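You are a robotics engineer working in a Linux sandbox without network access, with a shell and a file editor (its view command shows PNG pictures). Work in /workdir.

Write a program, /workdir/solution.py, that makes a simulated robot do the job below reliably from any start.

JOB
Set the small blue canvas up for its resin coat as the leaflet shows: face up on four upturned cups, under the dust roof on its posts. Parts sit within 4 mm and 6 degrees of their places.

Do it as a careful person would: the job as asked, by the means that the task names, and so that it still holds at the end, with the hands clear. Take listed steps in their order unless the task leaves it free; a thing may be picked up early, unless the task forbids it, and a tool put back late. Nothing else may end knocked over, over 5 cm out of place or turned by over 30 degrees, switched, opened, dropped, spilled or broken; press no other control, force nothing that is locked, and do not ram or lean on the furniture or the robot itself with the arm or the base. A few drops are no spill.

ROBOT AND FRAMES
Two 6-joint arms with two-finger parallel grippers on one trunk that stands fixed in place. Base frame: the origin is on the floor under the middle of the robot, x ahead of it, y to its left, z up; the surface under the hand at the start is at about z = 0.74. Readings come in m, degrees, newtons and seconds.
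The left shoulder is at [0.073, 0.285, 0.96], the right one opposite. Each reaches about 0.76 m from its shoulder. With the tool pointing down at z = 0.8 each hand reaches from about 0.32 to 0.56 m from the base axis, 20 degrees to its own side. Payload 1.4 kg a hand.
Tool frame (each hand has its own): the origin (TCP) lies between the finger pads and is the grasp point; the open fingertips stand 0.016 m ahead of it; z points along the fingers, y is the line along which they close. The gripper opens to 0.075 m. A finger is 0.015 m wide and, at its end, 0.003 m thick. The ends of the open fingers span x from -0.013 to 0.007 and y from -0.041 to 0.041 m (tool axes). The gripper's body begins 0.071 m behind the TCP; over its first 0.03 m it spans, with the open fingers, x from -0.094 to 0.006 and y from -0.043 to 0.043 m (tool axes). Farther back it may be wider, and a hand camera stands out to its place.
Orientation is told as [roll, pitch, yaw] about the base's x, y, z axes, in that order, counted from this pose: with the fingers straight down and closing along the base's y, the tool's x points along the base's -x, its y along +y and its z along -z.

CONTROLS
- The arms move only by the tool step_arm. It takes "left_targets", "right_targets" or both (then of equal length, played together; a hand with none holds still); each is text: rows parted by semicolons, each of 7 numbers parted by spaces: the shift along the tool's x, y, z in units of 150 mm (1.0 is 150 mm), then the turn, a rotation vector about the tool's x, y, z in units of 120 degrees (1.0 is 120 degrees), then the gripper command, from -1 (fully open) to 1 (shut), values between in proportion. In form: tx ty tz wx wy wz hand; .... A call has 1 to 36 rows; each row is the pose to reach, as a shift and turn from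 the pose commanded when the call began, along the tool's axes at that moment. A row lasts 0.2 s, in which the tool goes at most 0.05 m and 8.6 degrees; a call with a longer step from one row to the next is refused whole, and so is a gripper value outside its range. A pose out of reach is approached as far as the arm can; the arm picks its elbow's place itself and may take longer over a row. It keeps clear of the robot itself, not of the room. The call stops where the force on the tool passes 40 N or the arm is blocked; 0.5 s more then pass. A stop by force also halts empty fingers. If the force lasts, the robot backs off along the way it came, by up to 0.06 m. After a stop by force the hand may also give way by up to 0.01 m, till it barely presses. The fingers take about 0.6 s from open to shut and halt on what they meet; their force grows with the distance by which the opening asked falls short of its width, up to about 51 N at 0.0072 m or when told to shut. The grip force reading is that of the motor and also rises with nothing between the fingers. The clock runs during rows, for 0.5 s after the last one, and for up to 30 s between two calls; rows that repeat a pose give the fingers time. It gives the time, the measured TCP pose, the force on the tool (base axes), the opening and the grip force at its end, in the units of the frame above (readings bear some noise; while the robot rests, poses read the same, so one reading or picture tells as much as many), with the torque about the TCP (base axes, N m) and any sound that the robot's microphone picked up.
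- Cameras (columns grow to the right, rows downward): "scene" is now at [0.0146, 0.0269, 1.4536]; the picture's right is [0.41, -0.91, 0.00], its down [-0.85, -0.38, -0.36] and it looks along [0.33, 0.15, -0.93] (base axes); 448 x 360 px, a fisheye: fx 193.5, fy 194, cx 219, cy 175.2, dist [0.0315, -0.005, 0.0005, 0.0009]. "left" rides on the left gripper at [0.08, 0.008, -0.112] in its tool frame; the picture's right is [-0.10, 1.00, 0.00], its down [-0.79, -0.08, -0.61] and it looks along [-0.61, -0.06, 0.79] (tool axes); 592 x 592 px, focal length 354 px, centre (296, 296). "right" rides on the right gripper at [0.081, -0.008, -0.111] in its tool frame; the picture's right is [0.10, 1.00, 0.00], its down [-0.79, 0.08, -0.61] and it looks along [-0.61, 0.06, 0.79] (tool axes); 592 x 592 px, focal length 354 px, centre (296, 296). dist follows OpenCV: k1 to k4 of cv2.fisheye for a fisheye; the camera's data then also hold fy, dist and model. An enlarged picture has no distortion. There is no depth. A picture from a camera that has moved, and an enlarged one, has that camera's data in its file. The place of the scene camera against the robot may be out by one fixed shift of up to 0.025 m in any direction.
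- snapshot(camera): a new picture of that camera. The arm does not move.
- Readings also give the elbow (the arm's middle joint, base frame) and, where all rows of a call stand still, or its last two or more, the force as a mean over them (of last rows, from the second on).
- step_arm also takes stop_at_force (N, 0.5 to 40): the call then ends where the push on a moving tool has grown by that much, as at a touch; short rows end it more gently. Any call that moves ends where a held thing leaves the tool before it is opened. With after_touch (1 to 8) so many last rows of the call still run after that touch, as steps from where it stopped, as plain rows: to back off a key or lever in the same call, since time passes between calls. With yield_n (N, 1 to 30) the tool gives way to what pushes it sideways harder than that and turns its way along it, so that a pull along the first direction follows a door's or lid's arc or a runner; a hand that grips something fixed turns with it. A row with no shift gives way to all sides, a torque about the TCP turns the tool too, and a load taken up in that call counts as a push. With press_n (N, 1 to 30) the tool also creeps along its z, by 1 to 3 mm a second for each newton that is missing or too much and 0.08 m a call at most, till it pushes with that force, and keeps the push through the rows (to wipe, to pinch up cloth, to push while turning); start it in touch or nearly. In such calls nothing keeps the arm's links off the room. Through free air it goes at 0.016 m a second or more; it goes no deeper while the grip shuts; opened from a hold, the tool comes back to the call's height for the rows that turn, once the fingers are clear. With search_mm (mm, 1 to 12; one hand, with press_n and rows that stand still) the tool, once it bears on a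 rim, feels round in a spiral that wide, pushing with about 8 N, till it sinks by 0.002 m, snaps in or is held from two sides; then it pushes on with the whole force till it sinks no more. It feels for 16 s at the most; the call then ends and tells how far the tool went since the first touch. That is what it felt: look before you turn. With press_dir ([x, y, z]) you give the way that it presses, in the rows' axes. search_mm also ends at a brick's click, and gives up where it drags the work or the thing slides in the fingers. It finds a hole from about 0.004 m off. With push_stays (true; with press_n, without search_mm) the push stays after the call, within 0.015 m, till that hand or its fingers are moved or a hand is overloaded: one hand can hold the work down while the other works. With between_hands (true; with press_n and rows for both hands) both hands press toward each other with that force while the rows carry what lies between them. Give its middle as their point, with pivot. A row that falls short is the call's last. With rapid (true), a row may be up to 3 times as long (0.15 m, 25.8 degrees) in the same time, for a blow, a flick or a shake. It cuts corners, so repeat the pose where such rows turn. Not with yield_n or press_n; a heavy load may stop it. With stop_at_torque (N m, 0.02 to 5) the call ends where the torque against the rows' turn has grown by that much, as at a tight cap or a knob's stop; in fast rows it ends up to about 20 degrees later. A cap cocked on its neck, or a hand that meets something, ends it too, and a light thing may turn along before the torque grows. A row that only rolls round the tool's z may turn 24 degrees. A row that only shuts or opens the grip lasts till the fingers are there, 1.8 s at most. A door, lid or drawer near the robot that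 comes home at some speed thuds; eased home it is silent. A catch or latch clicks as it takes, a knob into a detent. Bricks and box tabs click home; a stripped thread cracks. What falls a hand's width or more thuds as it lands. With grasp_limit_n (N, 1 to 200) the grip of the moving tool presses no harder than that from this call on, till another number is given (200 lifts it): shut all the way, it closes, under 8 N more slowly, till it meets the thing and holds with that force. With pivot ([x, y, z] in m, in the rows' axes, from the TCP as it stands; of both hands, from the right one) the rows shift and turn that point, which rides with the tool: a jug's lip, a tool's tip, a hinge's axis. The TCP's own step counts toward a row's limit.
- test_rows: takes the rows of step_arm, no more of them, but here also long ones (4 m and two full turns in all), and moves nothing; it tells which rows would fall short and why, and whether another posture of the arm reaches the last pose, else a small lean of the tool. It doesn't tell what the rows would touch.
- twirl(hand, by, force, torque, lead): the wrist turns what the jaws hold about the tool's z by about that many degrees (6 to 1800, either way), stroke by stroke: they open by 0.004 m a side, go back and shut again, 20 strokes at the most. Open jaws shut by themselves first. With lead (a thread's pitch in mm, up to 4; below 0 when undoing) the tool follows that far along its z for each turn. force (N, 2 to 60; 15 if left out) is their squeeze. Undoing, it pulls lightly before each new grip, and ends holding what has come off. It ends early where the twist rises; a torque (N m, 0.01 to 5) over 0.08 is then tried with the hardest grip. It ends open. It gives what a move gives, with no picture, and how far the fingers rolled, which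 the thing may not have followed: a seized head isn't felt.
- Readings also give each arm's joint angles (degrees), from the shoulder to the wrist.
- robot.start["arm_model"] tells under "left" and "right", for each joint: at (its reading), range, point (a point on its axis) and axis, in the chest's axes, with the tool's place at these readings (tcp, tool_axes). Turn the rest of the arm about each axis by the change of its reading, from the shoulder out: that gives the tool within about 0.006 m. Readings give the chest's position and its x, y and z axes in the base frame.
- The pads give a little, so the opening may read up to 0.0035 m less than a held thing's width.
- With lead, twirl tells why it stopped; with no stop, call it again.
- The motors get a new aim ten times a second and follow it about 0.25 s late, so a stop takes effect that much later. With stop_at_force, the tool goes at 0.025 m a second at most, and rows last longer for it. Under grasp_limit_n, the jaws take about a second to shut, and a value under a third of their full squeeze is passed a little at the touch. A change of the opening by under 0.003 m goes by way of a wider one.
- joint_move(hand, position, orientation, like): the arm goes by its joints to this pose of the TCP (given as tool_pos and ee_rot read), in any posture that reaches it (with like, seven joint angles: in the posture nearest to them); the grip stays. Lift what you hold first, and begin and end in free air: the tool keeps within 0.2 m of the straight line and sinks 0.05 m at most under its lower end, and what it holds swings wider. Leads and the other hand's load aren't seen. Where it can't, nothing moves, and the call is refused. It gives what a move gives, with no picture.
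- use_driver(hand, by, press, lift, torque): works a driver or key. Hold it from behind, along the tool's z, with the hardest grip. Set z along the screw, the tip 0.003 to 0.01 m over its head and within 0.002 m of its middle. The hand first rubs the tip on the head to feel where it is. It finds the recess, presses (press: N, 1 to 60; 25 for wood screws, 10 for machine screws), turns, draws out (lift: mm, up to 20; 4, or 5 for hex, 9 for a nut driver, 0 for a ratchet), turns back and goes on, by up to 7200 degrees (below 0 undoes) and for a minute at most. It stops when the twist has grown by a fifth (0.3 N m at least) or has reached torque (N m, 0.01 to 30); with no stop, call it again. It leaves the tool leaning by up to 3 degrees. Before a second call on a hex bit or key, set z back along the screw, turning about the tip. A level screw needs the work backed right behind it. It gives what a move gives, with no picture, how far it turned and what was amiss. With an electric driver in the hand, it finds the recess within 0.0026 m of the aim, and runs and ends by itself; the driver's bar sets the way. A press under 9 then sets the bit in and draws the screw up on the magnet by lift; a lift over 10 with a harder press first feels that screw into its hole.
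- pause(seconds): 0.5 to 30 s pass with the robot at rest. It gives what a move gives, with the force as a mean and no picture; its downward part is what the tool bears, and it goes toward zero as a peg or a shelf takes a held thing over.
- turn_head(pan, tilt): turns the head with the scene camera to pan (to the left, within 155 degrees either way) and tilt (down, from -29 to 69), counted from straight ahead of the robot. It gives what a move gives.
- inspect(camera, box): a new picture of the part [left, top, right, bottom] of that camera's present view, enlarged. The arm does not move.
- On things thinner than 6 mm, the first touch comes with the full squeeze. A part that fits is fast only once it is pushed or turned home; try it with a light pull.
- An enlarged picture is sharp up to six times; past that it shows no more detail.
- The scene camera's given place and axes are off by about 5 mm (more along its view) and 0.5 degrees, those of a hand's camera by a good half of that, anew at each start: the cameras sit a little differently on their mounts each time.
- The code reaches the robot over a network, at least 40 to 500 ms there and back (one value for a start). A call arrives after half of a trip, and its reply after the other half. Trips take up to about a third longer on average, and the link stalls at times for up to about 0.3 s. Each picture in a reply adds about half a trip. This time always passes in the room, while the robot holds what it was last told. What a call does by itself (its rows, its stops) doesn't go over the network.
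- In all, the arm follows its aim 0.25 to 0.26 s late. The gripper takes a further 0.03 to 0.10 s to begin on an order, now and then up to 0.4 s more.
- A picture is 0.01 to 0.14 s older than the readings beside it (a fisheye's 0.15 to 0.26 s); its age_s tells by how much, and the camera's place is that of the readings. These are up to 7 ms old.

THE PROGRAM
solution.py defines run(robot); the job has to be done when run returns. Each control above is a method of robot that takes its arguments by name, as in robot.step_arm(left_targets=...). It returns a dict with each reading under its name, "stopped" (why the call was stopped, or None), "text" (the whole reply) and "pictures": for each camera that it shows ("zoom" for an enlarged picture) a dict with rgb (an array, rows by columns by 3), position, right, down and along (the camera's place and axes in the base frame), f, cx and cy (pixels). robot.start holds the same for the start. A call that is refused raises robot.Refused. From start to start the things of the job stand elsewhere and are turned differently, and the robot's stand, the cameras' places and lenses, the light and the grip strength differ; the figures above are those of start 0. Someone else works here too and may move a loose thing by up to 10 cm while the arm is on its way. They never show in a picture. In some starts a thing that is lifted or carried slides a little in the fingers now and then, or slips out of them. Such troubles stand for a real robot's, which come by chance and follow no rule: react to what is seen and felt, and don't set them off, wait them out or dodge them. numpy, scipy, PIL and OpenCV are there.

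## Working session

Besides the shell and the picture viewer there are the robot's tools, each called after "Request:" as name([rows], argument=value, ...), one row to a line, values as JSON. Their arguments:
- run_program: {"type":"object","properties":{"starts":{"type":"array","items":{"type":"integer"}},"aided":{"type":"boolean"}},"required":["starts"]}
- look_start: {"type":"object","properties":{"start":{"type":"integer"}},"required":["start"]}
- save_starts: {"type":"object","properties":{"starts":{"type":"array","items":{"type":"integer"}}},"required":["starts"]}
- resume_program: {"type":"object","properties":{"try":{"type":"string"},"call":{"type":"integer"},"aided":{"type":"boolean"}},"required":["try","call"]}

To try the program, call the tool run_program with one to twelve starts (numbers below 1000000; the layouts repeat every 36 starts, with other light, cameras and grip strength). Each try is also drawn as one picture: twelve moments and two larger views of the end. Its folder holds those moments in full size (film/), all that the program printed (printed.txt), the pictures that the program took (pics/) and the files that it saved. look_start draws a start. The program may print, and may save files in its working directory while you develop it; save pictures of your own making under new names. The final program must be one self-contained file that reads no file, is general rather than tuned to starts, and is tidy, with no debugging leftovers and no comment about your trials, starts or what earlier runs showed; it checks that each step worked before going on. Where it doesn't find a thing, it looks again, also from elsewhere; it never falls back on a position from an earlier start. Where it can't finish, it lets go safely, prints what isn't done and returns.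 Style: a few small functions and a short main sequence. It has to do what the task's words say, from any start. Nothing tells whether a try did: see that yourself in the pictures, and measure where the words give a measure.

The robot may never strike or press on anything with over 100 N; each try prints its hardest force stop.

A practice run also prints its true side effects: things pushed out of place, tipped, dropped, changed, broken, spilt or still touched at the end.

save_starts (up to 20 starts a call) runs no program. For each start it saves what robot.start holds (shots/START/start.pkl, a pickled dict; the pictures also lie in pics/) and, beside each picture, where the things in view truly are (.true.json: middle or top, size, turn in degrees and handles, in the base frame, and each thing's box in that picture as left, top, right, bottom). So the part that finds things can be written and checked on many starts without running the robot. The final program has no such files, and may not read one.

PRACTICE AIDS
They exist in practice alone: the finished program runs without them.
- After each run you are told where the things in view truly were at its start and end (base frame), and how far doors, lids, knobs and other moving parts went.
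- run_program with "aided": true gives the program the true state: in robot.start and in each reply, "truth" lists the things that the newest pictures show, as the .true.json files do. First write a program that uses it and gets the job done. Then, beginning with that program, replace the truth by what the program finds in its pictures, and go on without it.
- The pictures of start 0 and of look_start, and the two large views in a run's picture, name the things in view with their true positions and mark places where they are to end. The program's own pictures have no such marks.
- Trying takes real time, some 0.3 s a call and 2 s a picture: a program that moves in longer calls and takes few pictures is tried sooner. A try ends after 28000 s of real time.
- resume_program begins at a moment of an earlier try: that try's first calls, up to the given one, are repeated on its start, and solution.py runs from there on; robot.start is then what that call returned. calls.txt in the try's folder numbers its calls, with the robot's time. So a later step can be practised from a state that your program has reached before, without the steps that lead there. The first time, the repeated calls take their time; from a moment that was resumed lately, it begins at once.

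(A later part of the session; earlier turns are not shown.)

Request:
run_program(starts=[30,31,32,33,34,35,289,297,301,307])

```text
start 30: the program ran to its end; ended at 874 s after 482 calls; force stops 0; side effects: none; picture: runs/074_start30/film.png
truly, at the start (base frame, m): drip tray middle [0.465, 0.001, 0.753], turned -96.0 degrees; riser cup middle [0.33, -0.213, 0.762], turned 126.0 degrees; riser cup middle [0.37, -0.312, 0.762], turned 86.0 degrees; riser cup middle [0.385, -0.392, 0.762], turned 147.0 degrees; riser cup middle [0.412, -0.221, 0.762], turned 82.0 degrees; small blue canvas middle [0.546, -0.261, 0.784], turned -87.0 degrees; roof post middle [0.466, -0.386, 0.804], turned -93.0 degrees; roof post middle [0.51, -0.388, 0.804], turned -93.0 degrees; roof post middle [0.554, -0.391, 0.804], turned -93.0 degrees; roof post middle [0.598, -0.394, 0.804], turned -93.0 degrees; dust roof middle [0.501, 0.275, 0.766], turned -92.0 degrees; canvas block middle [0.546, -0.261, 0.757], turned -87.0 degrees; post holder middle [0.532, -0.39, 0.753], turned -93.0 degrees
truly, at the end (base frame, m): drip tray middle [0.465, 0.001, 0.753], turned -96.0 degrees; riser cup middle [0.412, -0.045, 0.766], turned 144.0 degrees; riser cup middle [0.421, 0.055, 0.766], turned -140.0 degrees; small blue canvas middle [0.466, 0.002, 0.798], turned -5.0 degrees; roof post middle [0.56, 0.098, 0.804], turned -31.0 degrees; roof post middle [0.391, 0.114, 0.804], turned -27.0 degrees; roof post middle [0.539, -0.111, 0.804], turned -58.0 degrees; roof post middle [0.37, -0.095, 0.804], turned -47.0 degrees; dust roof middle [0.463, 0.001, 0.87], turned -96.0 degrees; yellow t-shirt middle [0.493, -0.631, 0.766], its own corners (two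 of the hem, then the upper outer ends) [[0.511, -0.639, 0.741], [0.477, -0.58, 0.741], [0.455, -0.544, 0.745], [0.559, -0.704, 0.741]], the middle of its top edge [0.493, -0.516, 0.741], 24% lying open; brown carton back bottom flap middle [0.372, 0.815, 0.751], turned to 0.0 degrees (shut 90.0, open 0.0)
truly, parts that move: brown carton right bottom flap turns from 90 (shut) to 0 (open) degrees: -0 at the start, -0 to -0 on the way, -0 at the end; brown carton back bottom flap turns from 90 (shut) to 0 (open) degrees: 0 at the start, 0 to 0 on the way, 0 at the end
Trouble: the cup is not where it was
Trouble: a post does not enter its socket
The canvas lies on its cups under the roof.

start 31: the program ran to its end; ended at 672 s after 388 calls; force stops 0; side effects: none; picture: runs/074_start31/film.png
truly, at the start (base frame, m): drip tray middle [0.487, -0.245, 0.753], turned -89.0 degrees; riser cup middle [0.319, -0.124, 0.762], turned -69.0 degrees; riser cup middle [0.333, -0.288, 0.762], turned -106.0 degrees; riser cup middle [0.304, -0.461, 0.762], turned -131.0 degrees; riser cup middle [0.373, -0.555, 0.762], turned -143.0 degrees; small blue canvas middle [0.537, -0.464, 0.784], turned -91.0 degrees; roof post middle [0.46, -0.583, 0.804], turned -90.0 degrees; roof post middle [0.504, -0.583, 0.804], turned -90.0 degrees; dust roof middle [0.46, 0.081, 0.766], turned -76.0 degrees; canvas block middle [0.537, -0.464, 0.757], turned -91.0 degrees; post holder middle [0.526, -0.583, 0.753], turned -90.0 degrees
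truly, at the end (base frame, m): drip tray middle [0.487, -0.246, 0.753], turned -89.0 degrees; riser cup middle [0.538, -0.295, 0.766], turned -104.0 degrees; riser cup middle [0.438, -0.298, 0.766], turned -105.0 degrees; riser cup middle [0.435, -0.196, 0.766], turned -81.0 degrees; riser cup middle [0.537, -0.195, 0.766], turned -94.0 degrees; small blue canvas middle [0.487, -0.247, 0.798], turned 1.0 degrees; roof post middle [0.569, -0.139, 0.804], turned -47.0 degrees; roof post middle [0.574, -0.349, 0.804], turned -77.0 degrees; roof post middle [0.4, -0.143, 0.804], turned -41.0 degrees; roof post middle [0.404, -0.353, 0.804], turned -71.0 degrees; dust roof middle [0.487, -0.247, 0.87], turned -89.0 degrees; brown carton back bottom flap middle [0.372, 0.615, 0.751], turned to 0.0 degrees (shut 90.0, open 0.0); brown carton front bottom flap middle [0.372, 0.765, 0.742], turned to 0.0 degrees (shut 90.0, open 0.0); brown carton back wall middle [0.461, 0.615, 0.751], turned to 178.0 degrees (shut 90.0, open 0.0); brown carton left bottom flap middle [0.376, 0.8, 0.748], turned to 0.0 degrees (shut 90.0, open 0.0)
truly, parts that move: brown carton back bottom flap turns from 90 (shut) to 0 (open) degrees: 0 at the start, 0 to 0 on the way, 0 at the end; brown carton front bottom flap turns from 90 (shut) to 0 (open) degrees: 0 at the start, 0 to 0 on the way, 0 at the end; brown carton back wall turns from 90 (shut) to 0 (open) degrees: 178 at the start, 178 to 178 on the way, 178 at the end; brown carton left bottom flap turns from 90 (shut) to 0 (open) degrees: 0 at the start, 0 to 0 on the way, 0 at the end; brown carton right bottom flap turns from 90 (shut) to 0 (open) degrees: -0 at the start, -0 to -0 on the way, -0 at the end; brown carton right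 wall turns from 90 (shut) to 0 (open) degrees: 2 at the start, 2 to 2 on the way, 2 at the end
The canvas lies on its cups under the roof.

start 32: the program ran to its end; ended at 650 s after 378 calls; force stops 0; side effects: none; picture: runs/074_start32/film.png
truly, at the start (base frame, m): drip tray middle [0.51, -0.099, 0.753], turned -94.0 degrees; riser cup middle [0.391, -0.291, 0.762], turned -93.0 degrees; riser cup middle [0.301, -0.184, 0.762], turned 20.0 degrees; riser cup middle [0.33, -0.394, 0.762], turned 45.0 degrees; small blue canvas middle [0.55, -0.355, 0.784], turned -94.0 degrees; roof post middle [0.421, -0.491, 0.804], turned -89.0 degrees; roof post middle [0.465, -0.49, 0.804], turned -89.0 degrees; roof post middle [0.509, -0.49, 0.804], turned -89.0 degrees; roof post middle [0.553, -0.489, 0.804], turned -89.0 degrees; dust roof middle [0.473, 0.172, 0.766], turned 168.0 degrees; post holder middle [0.487, -0.49, 0.753], turned -89.0 degrees; yellow t-shirt middle [0.493, -0.731, 0.766], its own corners (two of the hem, then the upper outer ends) [[0.511, -0.739, 0.741], [0.477, -0.681, 0.741], [0.455, -0.644, 0.745], [0.559, -0.804, 0.741]], the middle of its top edge [0.492, -0.616, 0.741], 24% lying open
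truly, at the end (base frame, m): drip tray middle [0.51, -0.099, 0.753], turned -94.0 degrees; riser cup middle [0.555, -0.153, 0.766], turned -74.0 degrees; riser cup middle [0.457, -0.146, 0.766], turned 15.0 degrees; riser cup middle [0.565, -0.053, 0.766], turned 70.0 degrees; riser cup middle [0.464, -0.046, 0.766], turned 95.0 degrees; small blue canvas middle [0.512, -0.1, 0.798], turned -3.0 degrees; roof post middle [0.603, -0.001, 0.804], turned -59.0 degrees; roof post middle [0.587, -0.211, 0.804], turned -52.0 degrees; roof post middle [0.434, 0.012, 0.804], turned -39.0 degrees; roof post middle [0.417, -0.198, 0.804], turned -59.0 degrees; dust roof middle [0.508, -0.099, 0.87], turned 86.0 degrees; brown carton back bottom flap middle [0.372, 0.715, 0.751], turned to 0.0 degrees (shut 90.0, open 0.0); post holder middle [0.481, -0.486, 0.753], turned -88.0 degrees
truly, parts that move: brown carton back bottom flap turns from 90 (shut) to 0 (open) degrees: 0 at the start, 0 to 0 on the way, 0 at the end; brown carton right bottom flap turns from 90 (shut) to 0 (open) degrees: -0 at the start, -0 to -0 on the way, -0 at the end; brown carton right wall turns from 90 (shut) to 0 (open) degrees: 2 at the start, 2 to 2 on the way, 2 at the end; brown carton back wall turns from 90 (shut) to 0 (open) degrees: 178 at the start, 178 to 178 on the way, 178 at the end
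Trouble: a post does not enter its socket
The canvas lies on its cups under the roof.

start 33: the program ran to its end; ended at 933 s after 500 calls; force stops 0; side effects: none; picture: runs/074_start33/film.png
truly, at the start (base frame, m): drip tray middle [0.398, 0.051, 0.753], turned 0.0 degrees; riser cup middle [0.314, -0.137, 0.762], turned -7.0 degrees; riser cup middle [0.286, -0.222, 0.762], turned -143.0 degrees; riser cup middle [0.328, -0.308, 0.762], turned -15.0 degrees; riser cup middle [0.395, -0.388, 0.762], turned -91.0 degrees; small blue canvas middle [0.472, -0.172, 0.784], turned -91.0 degrees; roof post middle [0.457, -0.316, 0.804], turned -83.0 degrees; roof post middle [0.5, -0.311, 0.804], turned -83.0 degrees; roof post middle [0.544, -0.305, 0.804], turned -83.0 degrees; roof post middle [0.588, -0.3, 0.804], turned -83.0 degrees; dust roof middle [0.409, 0.318, 0.766], turned -89.0 degrees; post holder middle [0.522, -0.308, 0.753], turned -83.0 degrees; yellow t-shirt middle [0.443, -0.581, 0.766], its own corners (two of the hem, then the upper outer ends) [[0.461, -0.589, 0.741], [0.427, -0.531, 0.741], [0.405, -0.494, 0.745], [0.509, -0.654, 0.741]], the middle of its top edge [0.442, -0.466, 0.741], 24% lying open; coating leaflet middle [0.686, 0.096, 0.873], turned -91.0 degrees
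truly, at the end (base frame, m): drip tray middle [0.398, 0.049, 0.753], turned 0.0 degrees; riser cup middle [0.348, 0.1, 0.766], turned 12.0 degrees; riser cup middle [0.349, 0.0, 0.766], turned -123.0 degrees; riser cup middle [0.449, 0.1, 0.766], turned -25.0 degrees; small blue canvas middle [0.397, 0.049, 0.798], turned 0.0 degrees; roof post middle [0.503, 0.135, 0.804], turned -21.0 degrees; roof post middle [0.504, -0.035, 0.804], turned -49.0 degrees; roof post middle [0.293, 0.134, 0.804], turned -29.0 degrees; roof post middle [0.294, -0.036, 0.804], turned -29.0 degrees; dust roof middle [0.399, 0.049, 0.87], turned -180.0 degrees; yellow t-shirt middle [0.443, -0.581, 0.766], its own corners (two of the hem, then the upper outer ends) [[0.461, -0.589, 0.741], [0.427, -0.531, 0.741], [0.405, -0.494, 0.745], [0.509, -0.654, 0.741]], the middle of its top edge [0.442, -0.466, 0.741], 24% lying open; red tape gun middle [0.445, 0.589, 0.769], turned 10.0 degrees
truly, parts that move: brown carton right bottom flap turns from 90 (shut) to 0 (open) degrees: -0 at the start, -0 to -0 on the way, -0 at the end
Trouble: a post does not enter its socket
The canvas lies on its cups under the roof.

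start 34: the program ran to its end; ended at 877 s after 472 calls; force stops 0; side effects: none; picture: runs/074_start34/film.png
truly, at the start (base frame, m): drip tray middle [0.4, -0.005, 0.753], turned -90.0 degrees; riser cup middle [0.397, -0.185, 0.762], turned -90.0 degrees; riser cup middle [0.357, -0.31, 0.762], turned -87.0 degrees; riser cup middle [0.71, -0.309, 0.762], turned 173.0 degrees; riser cup middle [0.577, 0.026, 0.762], turned 128.0 degrees; small blue canvas middle [0.54, -0.243, 0.784], turned -88.0 degrees; roof post middle [0.479, -0.37, 0.804], turned -98.0 degrees; roof post middle [0.523, -0.377, 0.804], turned -98.0 degrees; roof post middle [0.567, -0.383, 0.804], turned -98.0 degrees; dust roof middle [0.449, 0.263, 0.766], turned 3.0 degrees; yellow t-shirt middle [0.493, -0.631, 0.766], its own corners (two of the hem, then the upper outer ends) [[0.511, -0.639, 0.741], [0.477, -0.581, 0.741], [0.455, -0.544, 0.745], [0.559, -0.704, 0.741]], the middle of its top edge [0.492, -0.516, 0.741], 24% lying open; post holder middle [0.501, -0.373, 0.753], turned -98.0 degrees
truly, at the end (base frame, m): drip tray middle [0.399, -0.006, 0.753], turned -90.0 degrees; riser cup middle [0.348, 0.043, 0.766], turned -58.0 degrees; riser cup middle [0.349, -0.057, 0.766], turned -68.0 degrees; riser cup middle [0.448, 0.044, 0.766], turned -143.0 degrees; small blue canvas middle [0.398, -0.006, 0.798], turned 180.0 degrees; roof post middle [0.484, 0.1, 0.804], turned -17.0 degrees; roof post middle [0.314, 0.1, 0.804], turned -36.0 degrees; roof post middle [0.485, -0.11, 0.804], turned -66.0 degrees; roof post middle [0.314, -0.111, 0.804], turned -54.0 degrees; dust roof middle [0.399, -0.005, 0.87], turned -90.0 degrees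; yellow t-shirt middle [0.493, -0.631, 0.766], its own corners (two of the hem, then the upper outer ends) [[0.511, -0.639, 0.741], [0.477, -0.581, 0.741], [0.455, -0.544, 0.745], [0.559, -0.704, 0.741]], the middle of its top edge [0.492, -0.516, 0.741], 24% lying open; brown carton back bottom flap middle [0.372, 0.815, 0.751], turned to 0.0 degrees (shut 90.0, open 0.0); red tape gun middle [0.495, 0.539, 0.769], turned 10.0 degrees
truly, parts that move: brown carton back bottom flap turns from 90 (shut) to 0 (open) degrees: 0 at the start, 0 to 0 on the way, 0 at the end; brown carton right bottom flap turns from 90 (shut) to 0 (open) degrees: -0 at the start, -0 to -0 on the way, -0 at the end
The canvas lies on its cups under the roof.

start 35: the program ran to its end; ended at 927 s after 475 calls; force stops 0; side effects: none; picture: runs/074_start35/film.png
truly, at the start (base frame, m): drip tray middle [0.469, -0.015, 0.753], turned -12.0 degrees; riser cup middle [0.343, -0.209, 0.762], turned -79.0 degrees; riser cup middle [0.429, -0.321, 0.762], turned 4.0 degrees; riser cup middle [0.338, -0.402, 0.762], turned -84.0 degrees; riser cup middle [0.443, -0.233, 0.762], turned -90.0 degrees; small blue canvas middle [0.587, -0.253, 0.784], turned -94.0 degrees; roof post middle [0.538, -0.377, 0.804], turned -95.0 degrees; roof post middle [0.582, -0.381, 0.804], turned -95.0 degrees; roof post middle [0.626, -0.384, 0.804], turned -95.0 degrees; roof post middle [0.67, -0.388, 0.804], turned -95.0 degrees; dust roof middle [0.421, 0.272, 0.766], turned 81.0 degrees; canvas block middle [0.587, -0.253, 0.757], turned -94.0 degrees; post holder middle [0.604, -0.383, 0.753], turned -95.0 degrees; yellow t-shirt middle [0.493, -0.631, 0.766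], its own corners (two of the hem, then the upper outer ends) [[0.511, -0.639, 0.741], [0.477, -0.581, 0.741], [0.455, -0.544, 0.745], [0.559, -0.704, 0.741]], the middle of its top edge [0.492, -0.516, 0.741], 24% lying open
truly, at the end (base frame, m): drip tray middle [0.47, -0.015, 0.753], turned -12.0 degrees; riser cup middle [0.433, 0.044, 0.766], turned 48.0 degrees; riser cup middle [0.411, -0.054, 0.766], turned -30.0 degrees; small blue canvas middle [0.47, -0.015, 0.798], turned -103.0 degrees; roof post middle [0.59, 0.047, 0.804], turned -17.0 degrees; roof post middle [0.555, -0.12, 0.804], turned -72.0 degrees; roof post middle [0.385, 0.091, 0.804], turned -42.0 degrees; roof post middle [0.349, -0.076, 0.804], turned -42.0 degrees; dust roof middle [0.47, -0.014, 0.87], turned -13.0 degrees; yellow t-shirt middle [0.493, -0.631, 0.766], its own corners (two of the hem, then the upper outer ends) [[0.511, -0.639, 0.741], [0.477, -0.581, 0.741], [0.455, -0.544, 0.745], [0.559, -0.704, 0.741]], the middle of its top edge [0.492, -0.516, 0.741], 24% lying open; brown carton back bottom flap middle [0.372, 0.815, 0.751], turned to 0.0 degrees (shut 90.0, open 0.0)
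truly, parts that move: brown carton back bottom flap turns from 90 (shut) to 0 (open) degrees: 0 at the start, 0 to 0 on the way, 0 at the end; brown carton right bottom flap turns from 90 (shut) to 0 (open) degrees: -0 at the start, -0 to -0 on the way, -0 at the end
The canvas lies on its cups under the roof.

start 289: the program ran to its end; ended at 689 s after 422 calls; force stops 0; side effects: none; picture: runs/074_start289/film.png
truly, at the start (base frame, m): drip tray middle [0.519, -0.25, 0.753], turned 91.0 degrees; riser cup middle [0.356, -0.571, 0.762], turned 128.0 degrees; riser cup middle [0.339, -0.41, 0.762], turned 28.0 degrees; riser cup middle [0.352, -0.171, 0.762], turned -71.0 degrees; small blue canvas middle [0.578, -0.454, 0.784], turned -96.0 degrees; roof post middle [0.445, -0.592, 0.804], turned -87.0 degrees; roof post middle [0.489, -0.589, 0.804], turned -87.0 degrees; roof post middle [0.533, -0.587, 0.804], turned -87.0 degrees; roof post middle [0.577, -0.584, 0.804], turned -87.0 degrees; dust roof middle [0.46, 0.043, 0.766], turned -173.0 degrees; post holder middle [0.511, -0.588, 0.753], turned -87.0 degrees; yellow t-shirt middle [0.493, -0.831, 0.766], its own corners (two of the hem, then the upper outer ends) [[0.511, -0.839, 0.741], [0.477, -0.781, 0.741], [0.455, -0.744, 0.745], [0.559, -0.904, 0.741]], the middle of its top edge [0.492, -0.716, 0.741], 24% lying open
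truly, at the end (base frame, m): drip tray middle [0.519, -0.251, 0.753], turned 91.0 degrees; riser cup middle [0.569, -0.2, 0.766], turned -176.0 degrees; riser cup middle [0.471, -0.302, 0.766], turned 53.0 degrees; riser cup middle [0.469, -0.201, 0.766], turned -81.0 degrees; small blue canvas middle [0.519, -0.25, 0.798], turned -89.0 degrees; roof post middle [0.602, -0.144, 0.804], turned -35.0 degrees; roof post middle [0.606, -0.354, 0.804], turned -61.0 degrees; roof post middle [0.433, -0.147, 0.804], turned -36.0 degrees; roof post middle [0.436, -0.357, 0.804], turned -71.0 degrees; dust roof middle [0.518, -0.251, 0.87], turned 91.0 degrees; brown carton back bottom flap middle [0.372, 0.615, 0.751], turned to 0.0 degrees (shut 90.0, open 0.0); brown carton front bottom flap middle [0.372, 0.765, 0.742], turned to 0.0 degrees (shut 90.0, open 0.0); brown carton back wall middle [0.461, 0.615, 0.751], turned to 178.0 degrees (shut 90.0, open 0.0); brown carton left bottom flap middle [0.376, 0.8, 0.748], turned to 0.0 degrees (shut 90.0, open 0.0)
truly, parts that move: brown carton back bottom flap turns from 90 (shut) to 0 (open) degrees: 0 at the start, 0 to 0 on the way, 0 at the end; brown carton front bottom flap turns from 90 (shut) to 0 (open) degrees: 0 at the start, 0 to 0 on the way, 0 at the end; brown carton back wall turns from 90 (shut) to 0 (open) degrees: 178 at the start, 178 to 178 on the way, 178 at the end; brown carton left bottom flap turns from 90 (shut) to 0 (open) degrees: 0 at the start, 0 to 0 on the way, 0 at the end; brown carton right bottom flap turns from 90 (shut) to 0 (open) degrees: -0 at the start, -0 to -0 on the way, -0 at the end; brown carton right wall turns from 90 (shut) to 0 (open) degrees: 2 at the start, 2 to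 2 on the way, 2 at the end
Trouble: a post does not enter its socket
Trouble: a post does not enter its socket
The canvas lies on its cups under the roof.

start 297: the program ran to its end; ended at 811 s after 461 calls; force stops 0; side effects: none; picture: runs/074_start297/film.png
truly, at the start (base frame, m): drip tray middle [0.416, 0.063, 0.753], turned -88.0 degrees; riser cup middle [0.276, -0.121, 0.762], turned 163.0 degrees; riser cup middle [0.35, -0.241, 0.762], turned 80.0 degrees; riser cup middle [0.324, -0.33, 0.762], turned 13.0 degrees; riser cup middle [0.351, -0.155, 0.762], turned 178.0 degrees; small blue canvas middle [0.492, -0.204, 0.784], turned -88.0 degrees; roof post middle [0.442, -0.34, 0.804], turned -85.0 degrees; roof post middle [0.485, -0.336, 0.804], turned -85.0 degrees; roof post middle [0.529, -0.332, 0.804], turned -85.0 degrees; roof post middle [0.573, -0.328, 0.804], turned -85.0 degrees; dust roof middle [0.436, 0.33, 0.766], turned -90.0 degrees; canvas block middle [0.492, -0.204, 0.757], turned -88.0 degrees; post holder middle [0.507, -0.334, 0.753], turned -85.0 degrees; coating leaflet middle [0.661, 0.128, 0.873], turned -92.0 degrees; yellow t-shirt middle [0.443, -0.581, 0.766], its own corners (two of the hem, then the upper outer ends) [[0.461, -0.589, 0.741], [0.427, -0.531, 0.741], [0.405, -0.494, 0.745], [0.509, -0.654, 0.741]], the middle of its top edge [0.442, -0.466, 0.741], 24% lying open
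truly, at the end (base frame, m): drip tray middle [0.416, 0.062, 0.753], turned -88.0 degrees; riser cup middle [0.365, 0.11, 0.766], turned -165.0 degrees; riser cup middle [0.368, 0.01, 0.766], turned 64.0 degrees; small blue canvas middle [0.416, 0.062, 0.798], turned -178.0 degrees; roof post middle [0.498, 0.17, 0.804], turned -3.0 degrees; roof post middle [0.328, 0.165, 0.804], turned -21.0 degrees; roof post middle [0.505, -0.04, 0.804], turned -51.0 degrees; roof post middle [0.335, -0.045, 0.804], turned -39.0 degrees; dust roof middle [0.414, 0.064, 0.87], turned -88.0 degrees; yellow t-shirt middle [0.443, -0.581, 0.766], its own corners (two of the hem, then the upper outer ends) [[0.461, -0.589, 0.741], [0.427, -0.531, 0.741], [0.405, -0.494, 0.745], [0.509, -0.654, 0.741]], the middle of its top edge [0.442, -0.466, 0.741], 24% lying open; red tape gun middle [0.445, 0.589, 0.769], turned 10.0 degrees
truly, parts that move: brown carton right bottom flap turns from 90 (shut) to 0 (open) degrees: -0 at the start, -0 to -0 on the way, -0 at the end; brown carton back bottom flap turns from 90 (shut) to 0 (open) degrees: 0 at the start, 0 to 0 on the way, 0 at the end
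Trouble: a post does not enter its socket
The canvas lies on its cups under the roof.

start 301: the program ran to its end; ended at 902 s after 424 calls; force stops 0; side effects: none; picture: runs/074_start301/film.png
truly, at the start (base frame, m): drip tray middle [0.398, 0.061, 0.753], turned -90.0 degrees; riser cup middle [0.281, -0.121, 0.762], turned -21.0 degrees; riser cup middle [0.355, -0.24, 0.762], turned 0.0 degrees; riser cup middle [0.294, -0.336, 0.762], turned 9.0 degrees; riser cup middle [0.388, -0.158, 0.762], turned 51.0 degrees; small blue canvas middle [0.517, -0.204, 0.784], turned -90.0 degrees; roof post middle [0.416, -0.337, 0.804], turned -93.0 degrees; roof post middle [0.46, -0.339, 0.804], turned -93.0 degrees; roof post middle [0.504, -0.342, 0.804], turned -93.0 degrees; roof post middle [0.548, -0.344, 0.804], turned -93.0 degrees; dust roof middle [0.436, 0.33, 0.766], turned -90.0 degrees; yellow t-shirt middle [0.443, -0.581, 0.766], its own corners (two of the hem, then the upper outer ends) [[0.461, -0.589, 0.741], [0.427, -0.531, 0.741], [0.405, -0.494, 0.745], [0.509, -0.654, 0.741]], the middle of its top edge [0.442, -0.466, 0.741], 24% lying open; post holder middle [0.482, -0.341, 0.753], turned -93.0 degrees; canvas block middle [0.517, -0.204, 0.757], turned -90.0 degrees; coating leaflet middle [0.698, 0.101, 0.873], turned -90.0 degrees
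truly, at the end (base frame, m): drip tray middle [0.399, 0.061, 0.753], turned -90.0 degrees; riser cup middle [0.349, 0.11, 0.766], turned 48.0 degrees; riser cup middle [0.347, 0.01, 0.766], turned 81.0 degrees; small blue canvas middle [0.397, 0.061, 0.798], turned 179.0 degrees; roof post middle [0.484, 0.166, 0.804], turned -12.0 degrees; roof post middle [0.314, 0.166, 0.804], turned -30.0 degrees; roof post middle [0.483, -0.044, 0.804], turned -60.0 degrees; roof post middle [0.313, -0.044, 0.804], turned -42.0 degrees; dust roof middle [0.398, 0.061, 0.87], turned -90.0 degrees; yellow t-shirt middle [0.443, -0.581, 0.766], its own corners (two of the hem, then the upper outer ends) [[0.461, -0.589, 0.741], [0.427, -0.531, 0.741], [0.405, -0.494, 0.745], [0.509, -0.654, 0.741]], the middle of its top edge [0.442, -0.466, 0.741], 24% lying open; red tape gun middle [0.445, 0.589, 0.769], turned 10.0 degrees
truly, parts that move: brown carton right bottom flap turns from 90 (shut) to 0 (open) degrees: -0 at the start, -0 to -0 on the way, -0 at the end; brown carton back bottom flap turns from 90 (shut) to 0 (open) degrees: 0 at the start, 0 to 0 on the way, 0 at the end
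The canvas lies on its cups under the roof.

start 307: the program ran to its end; ended at 1427 s after 640 calls; force stops 0; side effects: none; picture: runs/074_start307/film.png
truly, at the start (base frame, m): drip tray middle [0.486, -0.105, 0.753], turned -90.0 degrees; riser cup middle [0.34, -0.296, 0.762], turned -102.0 degrees; riser cup middle [0.45, -0.291, 0.762], turned -110.0 degrees; riser cup middle [0.367, -0.537, 0.762], turned -12.0 degrees; riser cup middle [0.332, -0.142, 0.762], turned 100.0 degrees; small blue canvas middle [0.584, -0.366, 0.784], turned -90.0 degrees; roof post middle [0.482, -0.486, 0.804], turned -94.0 degrees; roof post middle [0.526, -0.489, 0.804], turned -94.0 degrees; roof post middle [0.57, -0.492, 0.804], turned -94.0 degrees; roof post middle [0.613, -0.496, 0.804], turned -94.0 degrees; dust roof middle [0.508, 0.168, 0.766], turned -80.0 degrees; yellow t-shirt middle [0.493, -0.731, 0.766], its own corners (two of the hem, then the upper outer ends) [[0.511, -0.739, 0.741], [0.477, -0.681, 0.741], [0.455, -0.644, 0.745], [0.559, -0.804, 0.741]], the middle of its top edge [0.492, -0.616, 0.741], 24% lying open; post holder middle [0.548, -0.491, 0.753], turned -94.0 degrees
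truly, at the end (base frame, m): drip tray middle [0.486, -0.107, 0.753], turned -90.0 degrees; riser cup middle [0.437, -0.157, 0.766], turned -79.0 degrees; riser cup middle [0.436, -0.056, 0.766], turned 100.0 degrees; small blue canvas middle [0.485, -0.107, 0.798], turned 0.0 degrees; roof post middle [0.572, -0.002, 0.804], turned -63.0 degrees; roof post middle [0.571, -0.212, 0.804], turned -62.0 degrees; roof post middle [0.401, -0.002, 0.804], turned -27.0 degrees; roof post middle [0.401, -0.211, 0.804], turned -56.0 degrees; dust roof middle [0.486, -0.108, 0.87], turned -91.0 degrees; brown carton back bottom flap middle [0.372, 0.715, 0.751], turned to 0.0 degrees (shut 90.0, open 0.0); brown carton back wall middle [0.461, 0.715, 0.751], turned to 178.0 degrees (shut 90.0, open 0.0); red tape gun middle [0.495, 0.439, 0.769], turned 10.0 degrees
truly, parts that move: brown carton back bottom flap turns from 90 (shut) to 0 (open) degrees: 0 at the start, 0 to 0 on the way, 0 at the end; brown carton right bottom flap turns from 90 (shut) to 0 (open) degrees: -0 at the start, -0 to -0 on the way, -0 at the end; brown carton right wall turns from 90 (shut) to 0 (open) degrees: 2 at the start, 2 to 2 on the way, 2 at the end; brown carton back wall turns from 90 (shut) to 0 (open) degrees: 178 at the start, 178 to 178 on the way, 178 at the end
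Trouble: the right arm stopped: stopped in row 8 (right hand): the held thing left the tool; the commanded pose is now the measured one
Trouble: a post does not enter its socket
The canvas lies on its cups under the roof.
```

```bash
cd /workdir && cmp solution.py solution_074.py && echo same && wc -l solution.py && ls runs | grep 074 && cat runs/074_start307/printed.txt | tail -60
```

```text
same
1682 solution.py
074_start289
074_start297
074_start30
074_start301
074_start307
074_start31
074_start32
074_start33
074_start34
074_start35
Trouble: the right arm stopped: stopped in row 8 (right hand): the held thing left the tool; the commanded pose is now the measured one
Trouble: a post does not enter its socket
The canvas lies on its cups under the roof.
```

```bash
cd /workdir && ls runs/074_start307 runs/074_start307/film; for d in runs/074_start*; do echo == $d; cat $d/printed.txt | cut -c1-200 | head -20; done
```

```text
runs/074_start307:
calls.txt
film
film.png
pics
printed.txt
solution.py

runs/074_start307/film:
00_0s.png
01_37s.png
02_91s.png
03_142s.png
04_219s.png
05_311s.png
06_484s.png
07_675s.png
08_880s.png
09_1040s.png
10_1220s.png
11_1427s.png
== runs/074_start289
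Trouble: a post does not enter its socket
Trouble: a post does not enter its socket
The canvas lies on its cups under the roof.
== runs/074_start297
Trouble: a post does not enter its socket
The canvas lies on its cups under the roof.
== runs/074_start30
Trouble: the cup is not where it was
Trouble: a post does not enter its socket
The canvas lies on its cups under the roof.
== runs/074_start301
The canvas lies on its cups under the roof.
== runs/074_start307
Trouble: the right arm stopped: stopped in row 8 (right hand): the held thing left the tool; the commanded pose is now the measured one
Trouble: a post does not enter its socket
The canvas lies on its cups under the roof.
== runs/074_start31
The canvas lies on its cups under the roof.
== runs/074_start32
Trouble: a post does not enter its socket
The canvas lies on its cups under the roof.
== runs/074_start33
Trouble: a post does not enter its socket
The canvas lies on its cups under the roof.
== runs/074_start34
The canvas lies on its cups under the roof.
== runs/074_start35
The canvas lies on its cups under the roof.
```

View /workdir/runs/074_start307/film.png

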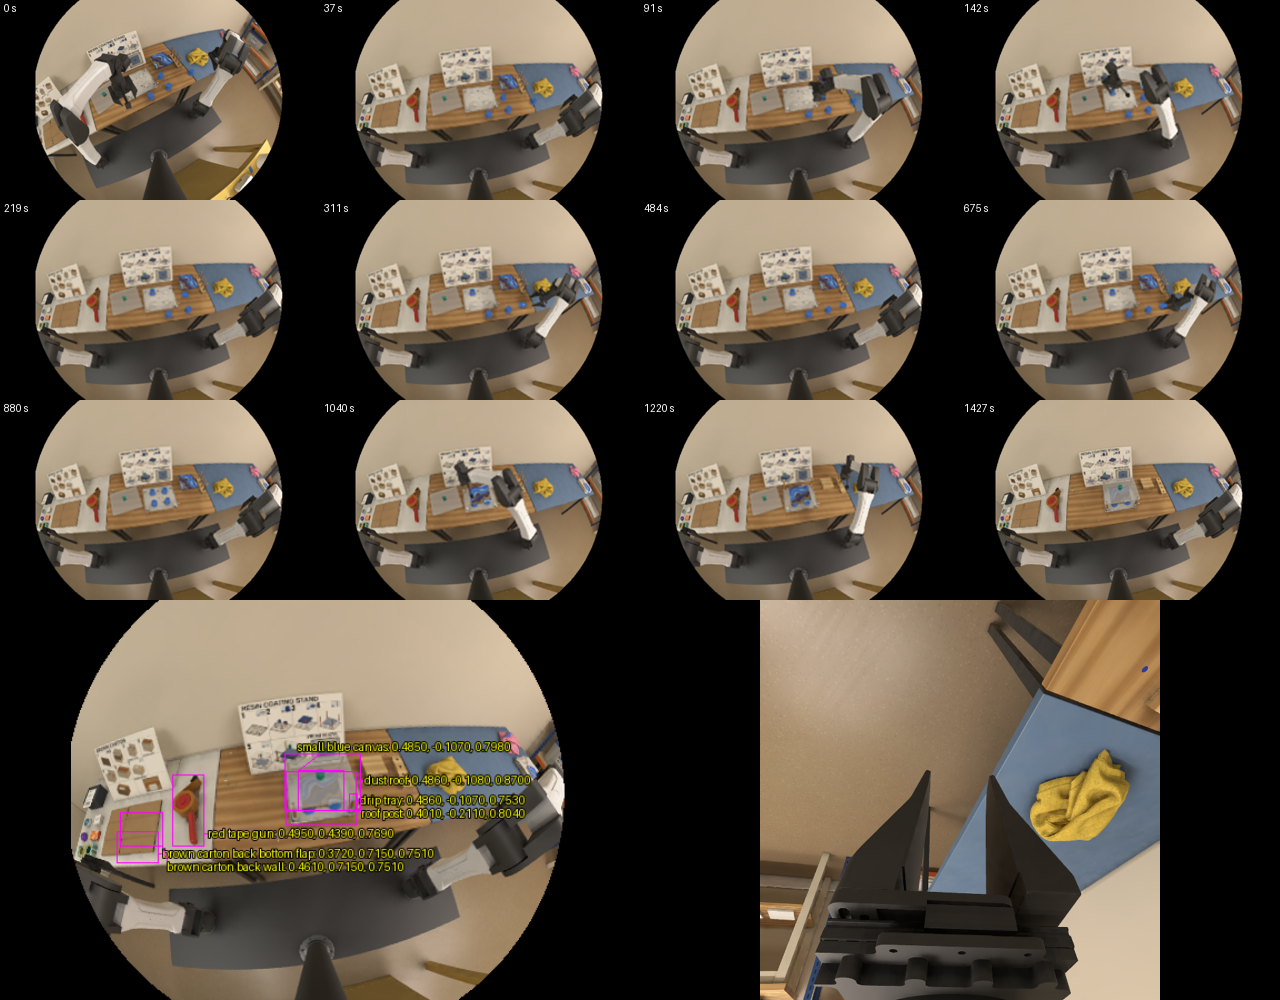

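```bash
cd /workdir && grep -n -i "left the tool" runs/074_start307/calls.txt | cut -c1-300; head -5 runs/074_start307/calls.txt | cut -c1-250; wc -l runs/074_start307/calls.txt; grep -n -i -E "thud|sound" runs/074_start*/calls.txt | cut -c1-200 | head
```

```text
1 1.5 s turn_head
2 3.3 s pause
3 3.6 s snapshot
4 4.9 s joint_move
5 9.6 s step_arm
640 runs/074_start307/calls.txt
```

```bash
cd /workdir && ls runs/074_start307/pics | grep png | tr '\n' ' ' | cut -c1-6000; echo; sed -n 90,330p runs/074_start307/calls.txt | awk '{printf "%s:%s:%s ", $1,$2,$4}' ; cat mont.py
```

```text
000_left.png 000_right.png 000_scene.png 003_scene.png 009_zoom.png 011_zoom.png 012_zoom.png 013_zoom.png 014_zoom.png 016_zoom.png 017_zoom.png 018_zoom.png 019_zoom.png 021_zoom.png 023_zoom.png 024_zoom.png 025_zoom.png 026_zoom.png 029_left.png 031_left.png 034_left.png 036_left.png 039_zoom.png 042_right.png 044_right.png 047_right.png 050_right.png 053_zoom.png 055_right.png 058_right.png 066_right.png 067_zoom.png 070_right.png 071_zoom.png 077_zoom.png 078_zoom.png 079_zoom.png 080_zoom.png 081_zoom.png 083_zoom.png 084_zoom.png 085_zoom.png 086_zoom.png 087_zoom.png 088_zoom.png 089_zoom.png 090_zoom.png 091_zoom.png 094_right.png 096_right.png 109_zoom.png 110_zoom.png 111_zoom.png 112_zoom.png 113_zoom.png 114_zoom.png 115_zoom.png 116_zoom.png 117_zoom.png 118_zoom.png 119_zoom.png 121_zoom.png 122_zoom.png 123_zoom.png 124_zoom.png 125_zoom.png 126_zoom.png 127_zoom.png 128_zoom.png 130_right.png 135_right.png 137_right.png 148_zoom.png 149_zoom.png 150_zoom.png 151_zoom.png 152_zoom.png 153_zoom.png 154_zoom.png 155_zoom.png 156_zoom.png 157_zoom.png 158_zoom.png 161_right.png 165_right.png 167_right.png 178_zoom.png 179_zoom.png 180_zoom.png 181_zoom.png 182_zoom.png 183_zoom.png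 184_zoom.png 185_zoom.png 186_zoom.png 187_zoom.png 188_zoom.png 190_right.png 194_right.png 196_right.png 207_zoom.png 208_zoom.png 209_zoom.png 210_zoom.png 211_zoom.png 212_zoom.png 213_zoom.png 214_zoom.png 215_zoom.png 216_zoom.png 217_zoom.png 219_right.png 223_right.png 225_right.png 235_zoom.png 236_zoom.png 237_zoom.png 238_zoom.png 239_zoom.png 240_zoom.png 241_zoom.png 242_zoom.png 244_zoom.png 245_zoom.png 246_zoom.png 248_right.png 252_right.png 254_right.png 264_zoom.png 265_zoom.png 266_zoom.png 267_zoom.png 268_zoom.png 269_zoom.png 270_zoom.png 271_zoom.png 272_zoom.png 273_zoom.png 274_zoom.png 276_right.png 280_right.png 282_right.png 292_zoom.png 293_zoom.png 294_zoom.png 295_zoom.png 296_zoom.png 297_zoom.png 298_zoom.png 299_zoom.png 300_zoom.png 301_zoom.png 302_zoom.png 304_right.png 308_right.png 310_right.png 320_zoom.png 321_zoom.png 322_zoom.png 323_zoom.png 324_zoom.png 325_zoom.png 326_zoom.png 327_zoom.png 328_zoom.png 329_zoom.png 330_zoom.png 332_right.png 336_right.png 338_right.png 344_right.png 345_zoom.png 347_right.png 348_zoom.png 351_right.png 352_zoom.png 354_right.png 355_zoom.png 360_zoom.png 361_zoom.png 362_zoom.png 363_zoom.png 364_zoom.png 365_zoom.png 366_zoom.png 367_zoom.png 369_right.png 371_right.png 378_right.png 379_zoom.png 381_right.png 382_zoom.png 387_zoom.png 388_zoom.png 389_zoom.png 390_zoom.png 391_zoom.png 392_zoom.png 393_zoom.png 394_zoom.png 395_zoom.png 396_zoom.png 399_right.png 401_right.png 407_right.png 408_zoom.png 410_right.png 411_zoom.png 417_zoom.png 418_zoom.png 419_zoom.png 420_zoom.png 421_zoom.png 422_zoom.png 423_zoom.png 424_zoom.png 425_zoom.png 426_zoom.png 427_zoom.png 428_zoom.png 430_zoom.png 438_right.png 439_zoom.png 442_right.png 443_zoom.png 448_zoom.png 449_zoom.png 450_zoom.png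 451_zoom.png 452_zoom.png 453_zoom.png 454_zoom.png 455_zoom.png 457_right.png 460_zoom.png 462_zoom.png 467_zoom.png 468_zoom.png 469_zoom.png 470_zoom.png 471_zoom.png 472_zoom.png 473_zoom.png 474_zoom.png 476_right.png 478_right.png 484_right.png 485_zoom.png 486_zoom.png 488_right.png 489_zoom.png 490_zoom.png 493_right.png 498_right.png 499_zoom.png 500_zoom.png 502_right.png 503_zoom.png 504_zoom.png 506_right.png 507_zoom.png 508_zoom.png 510_right.png 511_zoom.png 512_zoom.png 514_right.png 515_zoom.png 516_zoom.png 519_right.png 520_zoom.png 521_zoom.png 523_right.png 525_right.png 527_right.png 531_zoom.png 532_zoom.png 533_zoom.png 534_zoom.png 535_zoom.png 536_zoom.png 537_zoom.png 538_zoom.png 539_zoom.png 540_zoom.png 541_zoom.png 542_zoom.png 543_zoom.png 544_zoom.png 545_zoom.png 547_right.png 549_right.png 556_right.png 557_zoom.png 558_zoom.png 560_right.png 561_zoom.png 562_zoom.png 564_right.png 566_right.png 570_zoom.png 571_zoom.png 572_zoom.png 573_zoom.png 574_zoom.png 575_zoom.png 576_zoom.png 577_zoom.png 578_zoom.png 579_zoom.png 580_zoom.png 581_zoom.png 582_zoom.png 583_zoom.png 585_right.png 587_right.png 594_right.png 595_zoom.png 596_zoom.png 598_right.png 599_zoom.png 600_zoom.png 602_right.png 603_zoom.png 604_zoom.png 606_right.png 608_right.png 612_zoom.png 613_zoom.png 614_zoom.png 615_zoom.png 616_zoom.png 617_zoom.png 618_zoom.png 619_zoom.png 620_zoom.png 621_zoom.png 622_zoom.png 623_zoom.png 624_zoom.png 626_right.png 629_right.png 635_right.png 636_zoom.png 637_zoom.png 639_right.png 640_zoom.png 641_zoom.png 643_right.png 645_right.png 649_zoom.png 650_zoom.png 651_zoom.png 652_zoom.png 653_zoom.png 654_zoom.png 655_zoom.png 656_zoom.png 657_zoom.png 658_zoom.png 659_zoom.png 660_zoom.png 662_left.png 664_left.png 671_left.png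 672_zoom.png 674_left.png 675_zoom.png 677_left.png 678_zoom.png 680_left.png 681_zoom.png 683_left.png 684_zoom.png 689_zoom.png 690_zoom.png 691_zoom.png 692_zoom.png 693_zoom.png 694_zoom.png 695_zoom.png 696_zoom.png 

90:195.7:inspect 91:196.5:inspect 92:197.2:inspect 93:198.2:inspect 94:198.9:inspect 95:200.1:inspect 96:200.7:inspect 97:219.1:inspect 98:219.6:inspect 99:220.2:inspect 100:220.7:inspect 101:221.2:inspect 102:221.7:inspect 103:222.3:inspect 104:222.8:inspect 105:223.5:inspect 106:230.5:step_arm 107:230.8:snapshot 108:237.5:step_arm 109:246.3:step_arm 110:246.6:snapshot 111:250.4:step_arm 112:250.8:snapshot 113:255.4:step_arm 114:259.7:step_arm 115:262.7:step_arm 116:265.8:step_arm 117:272.2:step_arm 118:274.0:step_arm 119:277.3:step_arm 120:280.5:step_arm 121:280.8:inspect 122:281.4:inspect 123:281.8:inspect 124:282.4:inspect 125:283.0:inspect 126:283.7:inspect 127:284.6:inspect 128:285.2:inspect 129:286.3:inspect 130:286.9:inspect 131:287.6:inspect 132:294.7:step_arm 133:295.0:snapshot 134:301.7:step_arm 135:310.6:step_arm 136:310.9:snapshot 137:314.8:step_arm 138:315.1:snapshot 139:319.7:step_arm 140:324.0:step_arm 141:327.0:step_arm 142:330.5:step_arm 143:336.9:step_arm 144:338.8:step_arm 145:342.0:step_arm 146:345.3:step_arm 147:345.6:inspect 148:346.1:inspect 149:346.6:inspect 150:347.1:inspect 151:347.9:inspect 152:348.5:inspect 153:349.5:inspect 154:350.2:inspect 155:351.3:inspect 156:351.9:inspect 157:352.6:inspect 158:359.7:step_arm 159:360.0:snapshot 160:366.7:step_arm 161:376.3:step_arm 162:376.6:snapshot 163:380.4:step_arm 164:380.8:snapshot 165:385.4:step_arm 166:389.7:step_arm 167:392.7:step_arm 168:397.8:step_arm 169:404.3:step_arm 170:406.1:step_arm 171:409.4:step_arm 172:412.6:step_arm 173:412.9:inspect 174:413.5:inspect 175:413.9:inspect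 176:414.4:inspect 177:415.2:inspect 178:415.9:inspect 179:416.9:inspect 180:417.6:inspect 181:418.9:inspect 182:419.4:inspect 183:420.2:inspect 184:427.3:step_arm 185:427.7:snapshot 186:434.4:step_arm 187:442.9:step_arm 188:443.3:snapshot 189:447.1:step_arm 190:447.4:snapshot 191:452.1:step_arm 192:456.3:step_arm 193:459.4:step_arm 194:464.5:step_arm 195:470.9:step_arm 196:472.8:step_arm 197:476.0:step_arm 198:479.2:step_arm 199:479.6:inspect 200:480.1:inspect 201:480.6:inspect 202:481.1:inspect 203:481.8:inspect 204:482.5:inspect 205:483.4:inspect 206:484.1:inspect 207:485.3:inspect 208:485.9:inspect 209:486.6:inspect 210:493.8:step_arm 211:494.1:snapshot 212:500.9:step_arm 213:510.2:step_arm 214:510.5:snapshot 215:514.4:step_arm 216:514.8:snapshot 217:519.5:step_arm 218:523.9:step_arm 219:527.0:step_arm 220:532.1:step_arm 221:538.3:step_arm 222:540.2:step_arm 223:543.4:step_arm 224:546.7:step_arm 225:547.0:inspect 226:547.5:inspect 227:548.0:inspect 228:548.5:inspect 229:549.3:inspect 230:550.0:inspect 231:551.1:inspect 232:551.8:inspect 233:553.1:inspect 234:553.7:inspect 235:554.4:inspect 236:561.7:step_arm 237:562.0:snapshot 238:568.7:step_arm 239:578.0:step_arm 240:578.4:snapshot 241:582.2:step_arm 242:582.6:snapshot 243:587.2:step_arm 244:591.7:step_arm 245:594.7:step_arm 246:599.9:step_arm 247:606.3:step_arm 248:608.1:step_arm 249:611.4:step_arm 250:614.7:step_arm 251:615.0:inspect 252:615.5:inspect 253:616.0:inspect 254:616.5:inspect 255:617.3:inspect 256:618.0:inspect 257:619.0:inspect 258:619.7:inspect 259:621.0:inspect 260:621.5:inspect 261:622.2:inspect 262:629.3:step_arm 263:629.7:snapshot 264:636.4:step_arm 265:646.5:step_arm 266:646.9:snapshot 267:650.8:step_arm 268:651.1:snapshot 269:655.7:step_arm 270:660.0:step_arm 271:663.0:step_arm 272:668.1:step_arm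 273:674.5:step_arm 274:676.4:step_arm 275:679.6:step_arm 276:682.9:step_arm 277:683.2:inspect 278:683.8:inspect 279:684.3:inspect 280:684.8:inspect 281:685.5:inspect 282:686.2:inspect 283:687.2:inspect 284:687.9:inspect 285:689.1:inspect 286:689.7:inspect 287:690.4:inspect 288:697.2:step_arm 289:697.5:snapshot 290:703.8:step_arm 291:711.1:step_arm 292:711.4:snapshot 293:715.3:step_arm 294:715.6:snapshot 295:720.3:step_arm 296:724.5:step_arm 297:727.5:step_arm 298:734.7:step_arm 299:737.7:step_arm 300:738.0:snapshot 301:738.6:inspect 302:744.0:step_arm 303:744.4:snapshot 304:744.9:inspect 305:749.5:step_arm 306:749.8:snapshot 307:750.4:inspect 308:755.0:step_arm 309:755.4:snapshot 310:756.0:inspect 311:760.0:step_arm 312:761.8:step_arm 313:765.1:step_arm 314:770.5:step_arm 315:770.8:inspect 316:771.3:inspect 317:771.8:inspect 318:772.3:inspect 319:773.0:inspect 320:773.7:inspect 321:774.5:inspect 322:775.2:inspect 323:781.4:step_arm 324:781.7:snapshot 325:785.5:step_arm 326:785.9:snapshot 327:790.5:step_arm 328:794.8:step_arm 329:797.8:step_arm 330:800.7:step_arm import sys
from PIL import Image
def mont(files,out='/workdir/pics/m.png',cols=3,scale=1):
    ims=[Image.open(f).convert('RGB') if isinstance(f,str) else Image.fromarray(f) for f in files]
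    ims=[i.resize((int(i.width*scale),int(i.height*scale)),Image.LANCZOS) for i in ims]
    w=max(i.width for i in ims);h=max(i.height for i in ims)
    cols=min(cols,len(ims))
    W=Image.new('RGB',(w*cols,h*((len(ims)+cols-1)//cols)))
    for k,i in enumerate(ims): W.paste(i,(w*(k%cols),h*(k//cols)))
    W.save(out)
if __name__=='__main__':
    mont(sys.argv[3:],cols=int(sys.argv[1]),scale=float(sys.argv[2]))
```

```bash
cd /workdir && P=runs/074_start307/pics; python3 mont.py 5 0.5 $P/094_right.png $P/096_right.png $P/135_right.png $P/137_right.png $P/167_right.png $P/196_right.png $P/225_right.png $P/254_right.png $P/282_right.png $P/310_right.png $P/338_right.png $P/344_right.png $P/457_right.png $P/460_zoom.png $P/462_zoom.png && grep -n "^def \|^class " solution.py | tail -60
```

```text
493:def links(side, q):
503:def joint_angles(side, tool):
519:def arm_balls(frames, opening):
532:def line(start, end, count):
547:def camera_pose(picture):
552:class Arm:
818:class Bench:
1094:def ways(bench, way, *what):
1101:def least_strain(bench, way, *what):
1105:def easiest(bench, way, part):
1116:def pinches(part):
1127:def backed(tool, length):
1134:def reaching(arm, part, at, grasps):
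1146:def top_pinch(arm, part, *ends):
1155:def next_socket(bench, post):
1165:def free_spots(bench, part):
1178:def lying(part, spots):
1184:def half_way(arm, part):
1198:def into_the_open(arm, part):
1207:def rim_hook(arm, cup):
1225:def draw_near(bench, cup):
1238:def take(arm, part, hold):
1248:def pinch(arm, part, grasp):
1260:def pick_from_above(bench, part):
1265:def tipping(at, pitch):
1279:def edge_ways(arm, at, grasps, short=0):
1290:def edge_pinch(arm, canvas):
1300:def pick_by_edge(bench, canvas):
1323:def fit_held(arm, views, hold, spread):
1327:def find_held(arm, views, spread):
1340:def from_head(arm):
1352:def feel(arm):
1371:def hover(arm, target):
1377:def bring(arm, part, height):
1388:def align(arm, target, tolerance):
1405:def withdraw(arm, way):
1413:def release(arm, opening):
1419:def put_down(arm, tool):
1426:def lay_aside(arm, part):
1434:def turn_round(bench, part):
1440:def set_down(arm, part):
1450:def plant(arm, post):
1469:def lay(arm, canvas):
1482:def edge_push(arm, canvas):
1502:def nudge(bench, canvas):
1534:def plan(bench):
1548:def back_off(arm):
1560:def fallen(bench, part):
1564:def in_doubt(bench, part):
1570:def hemmed_in(bench, cup):
1576:def easier_after(bench, way, part):
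1582:def can_nudge(bench, canvas):
1586:def move(bench, part, aside):
1615:def undone(bench, order):
1622:def defer(bench, order):
1632:def work(bench, order):
1646:def attempt(action, *arguments):
1655:def prepare(bench):
1668:def clear_hands(bench):
1675:def run(robot):
```

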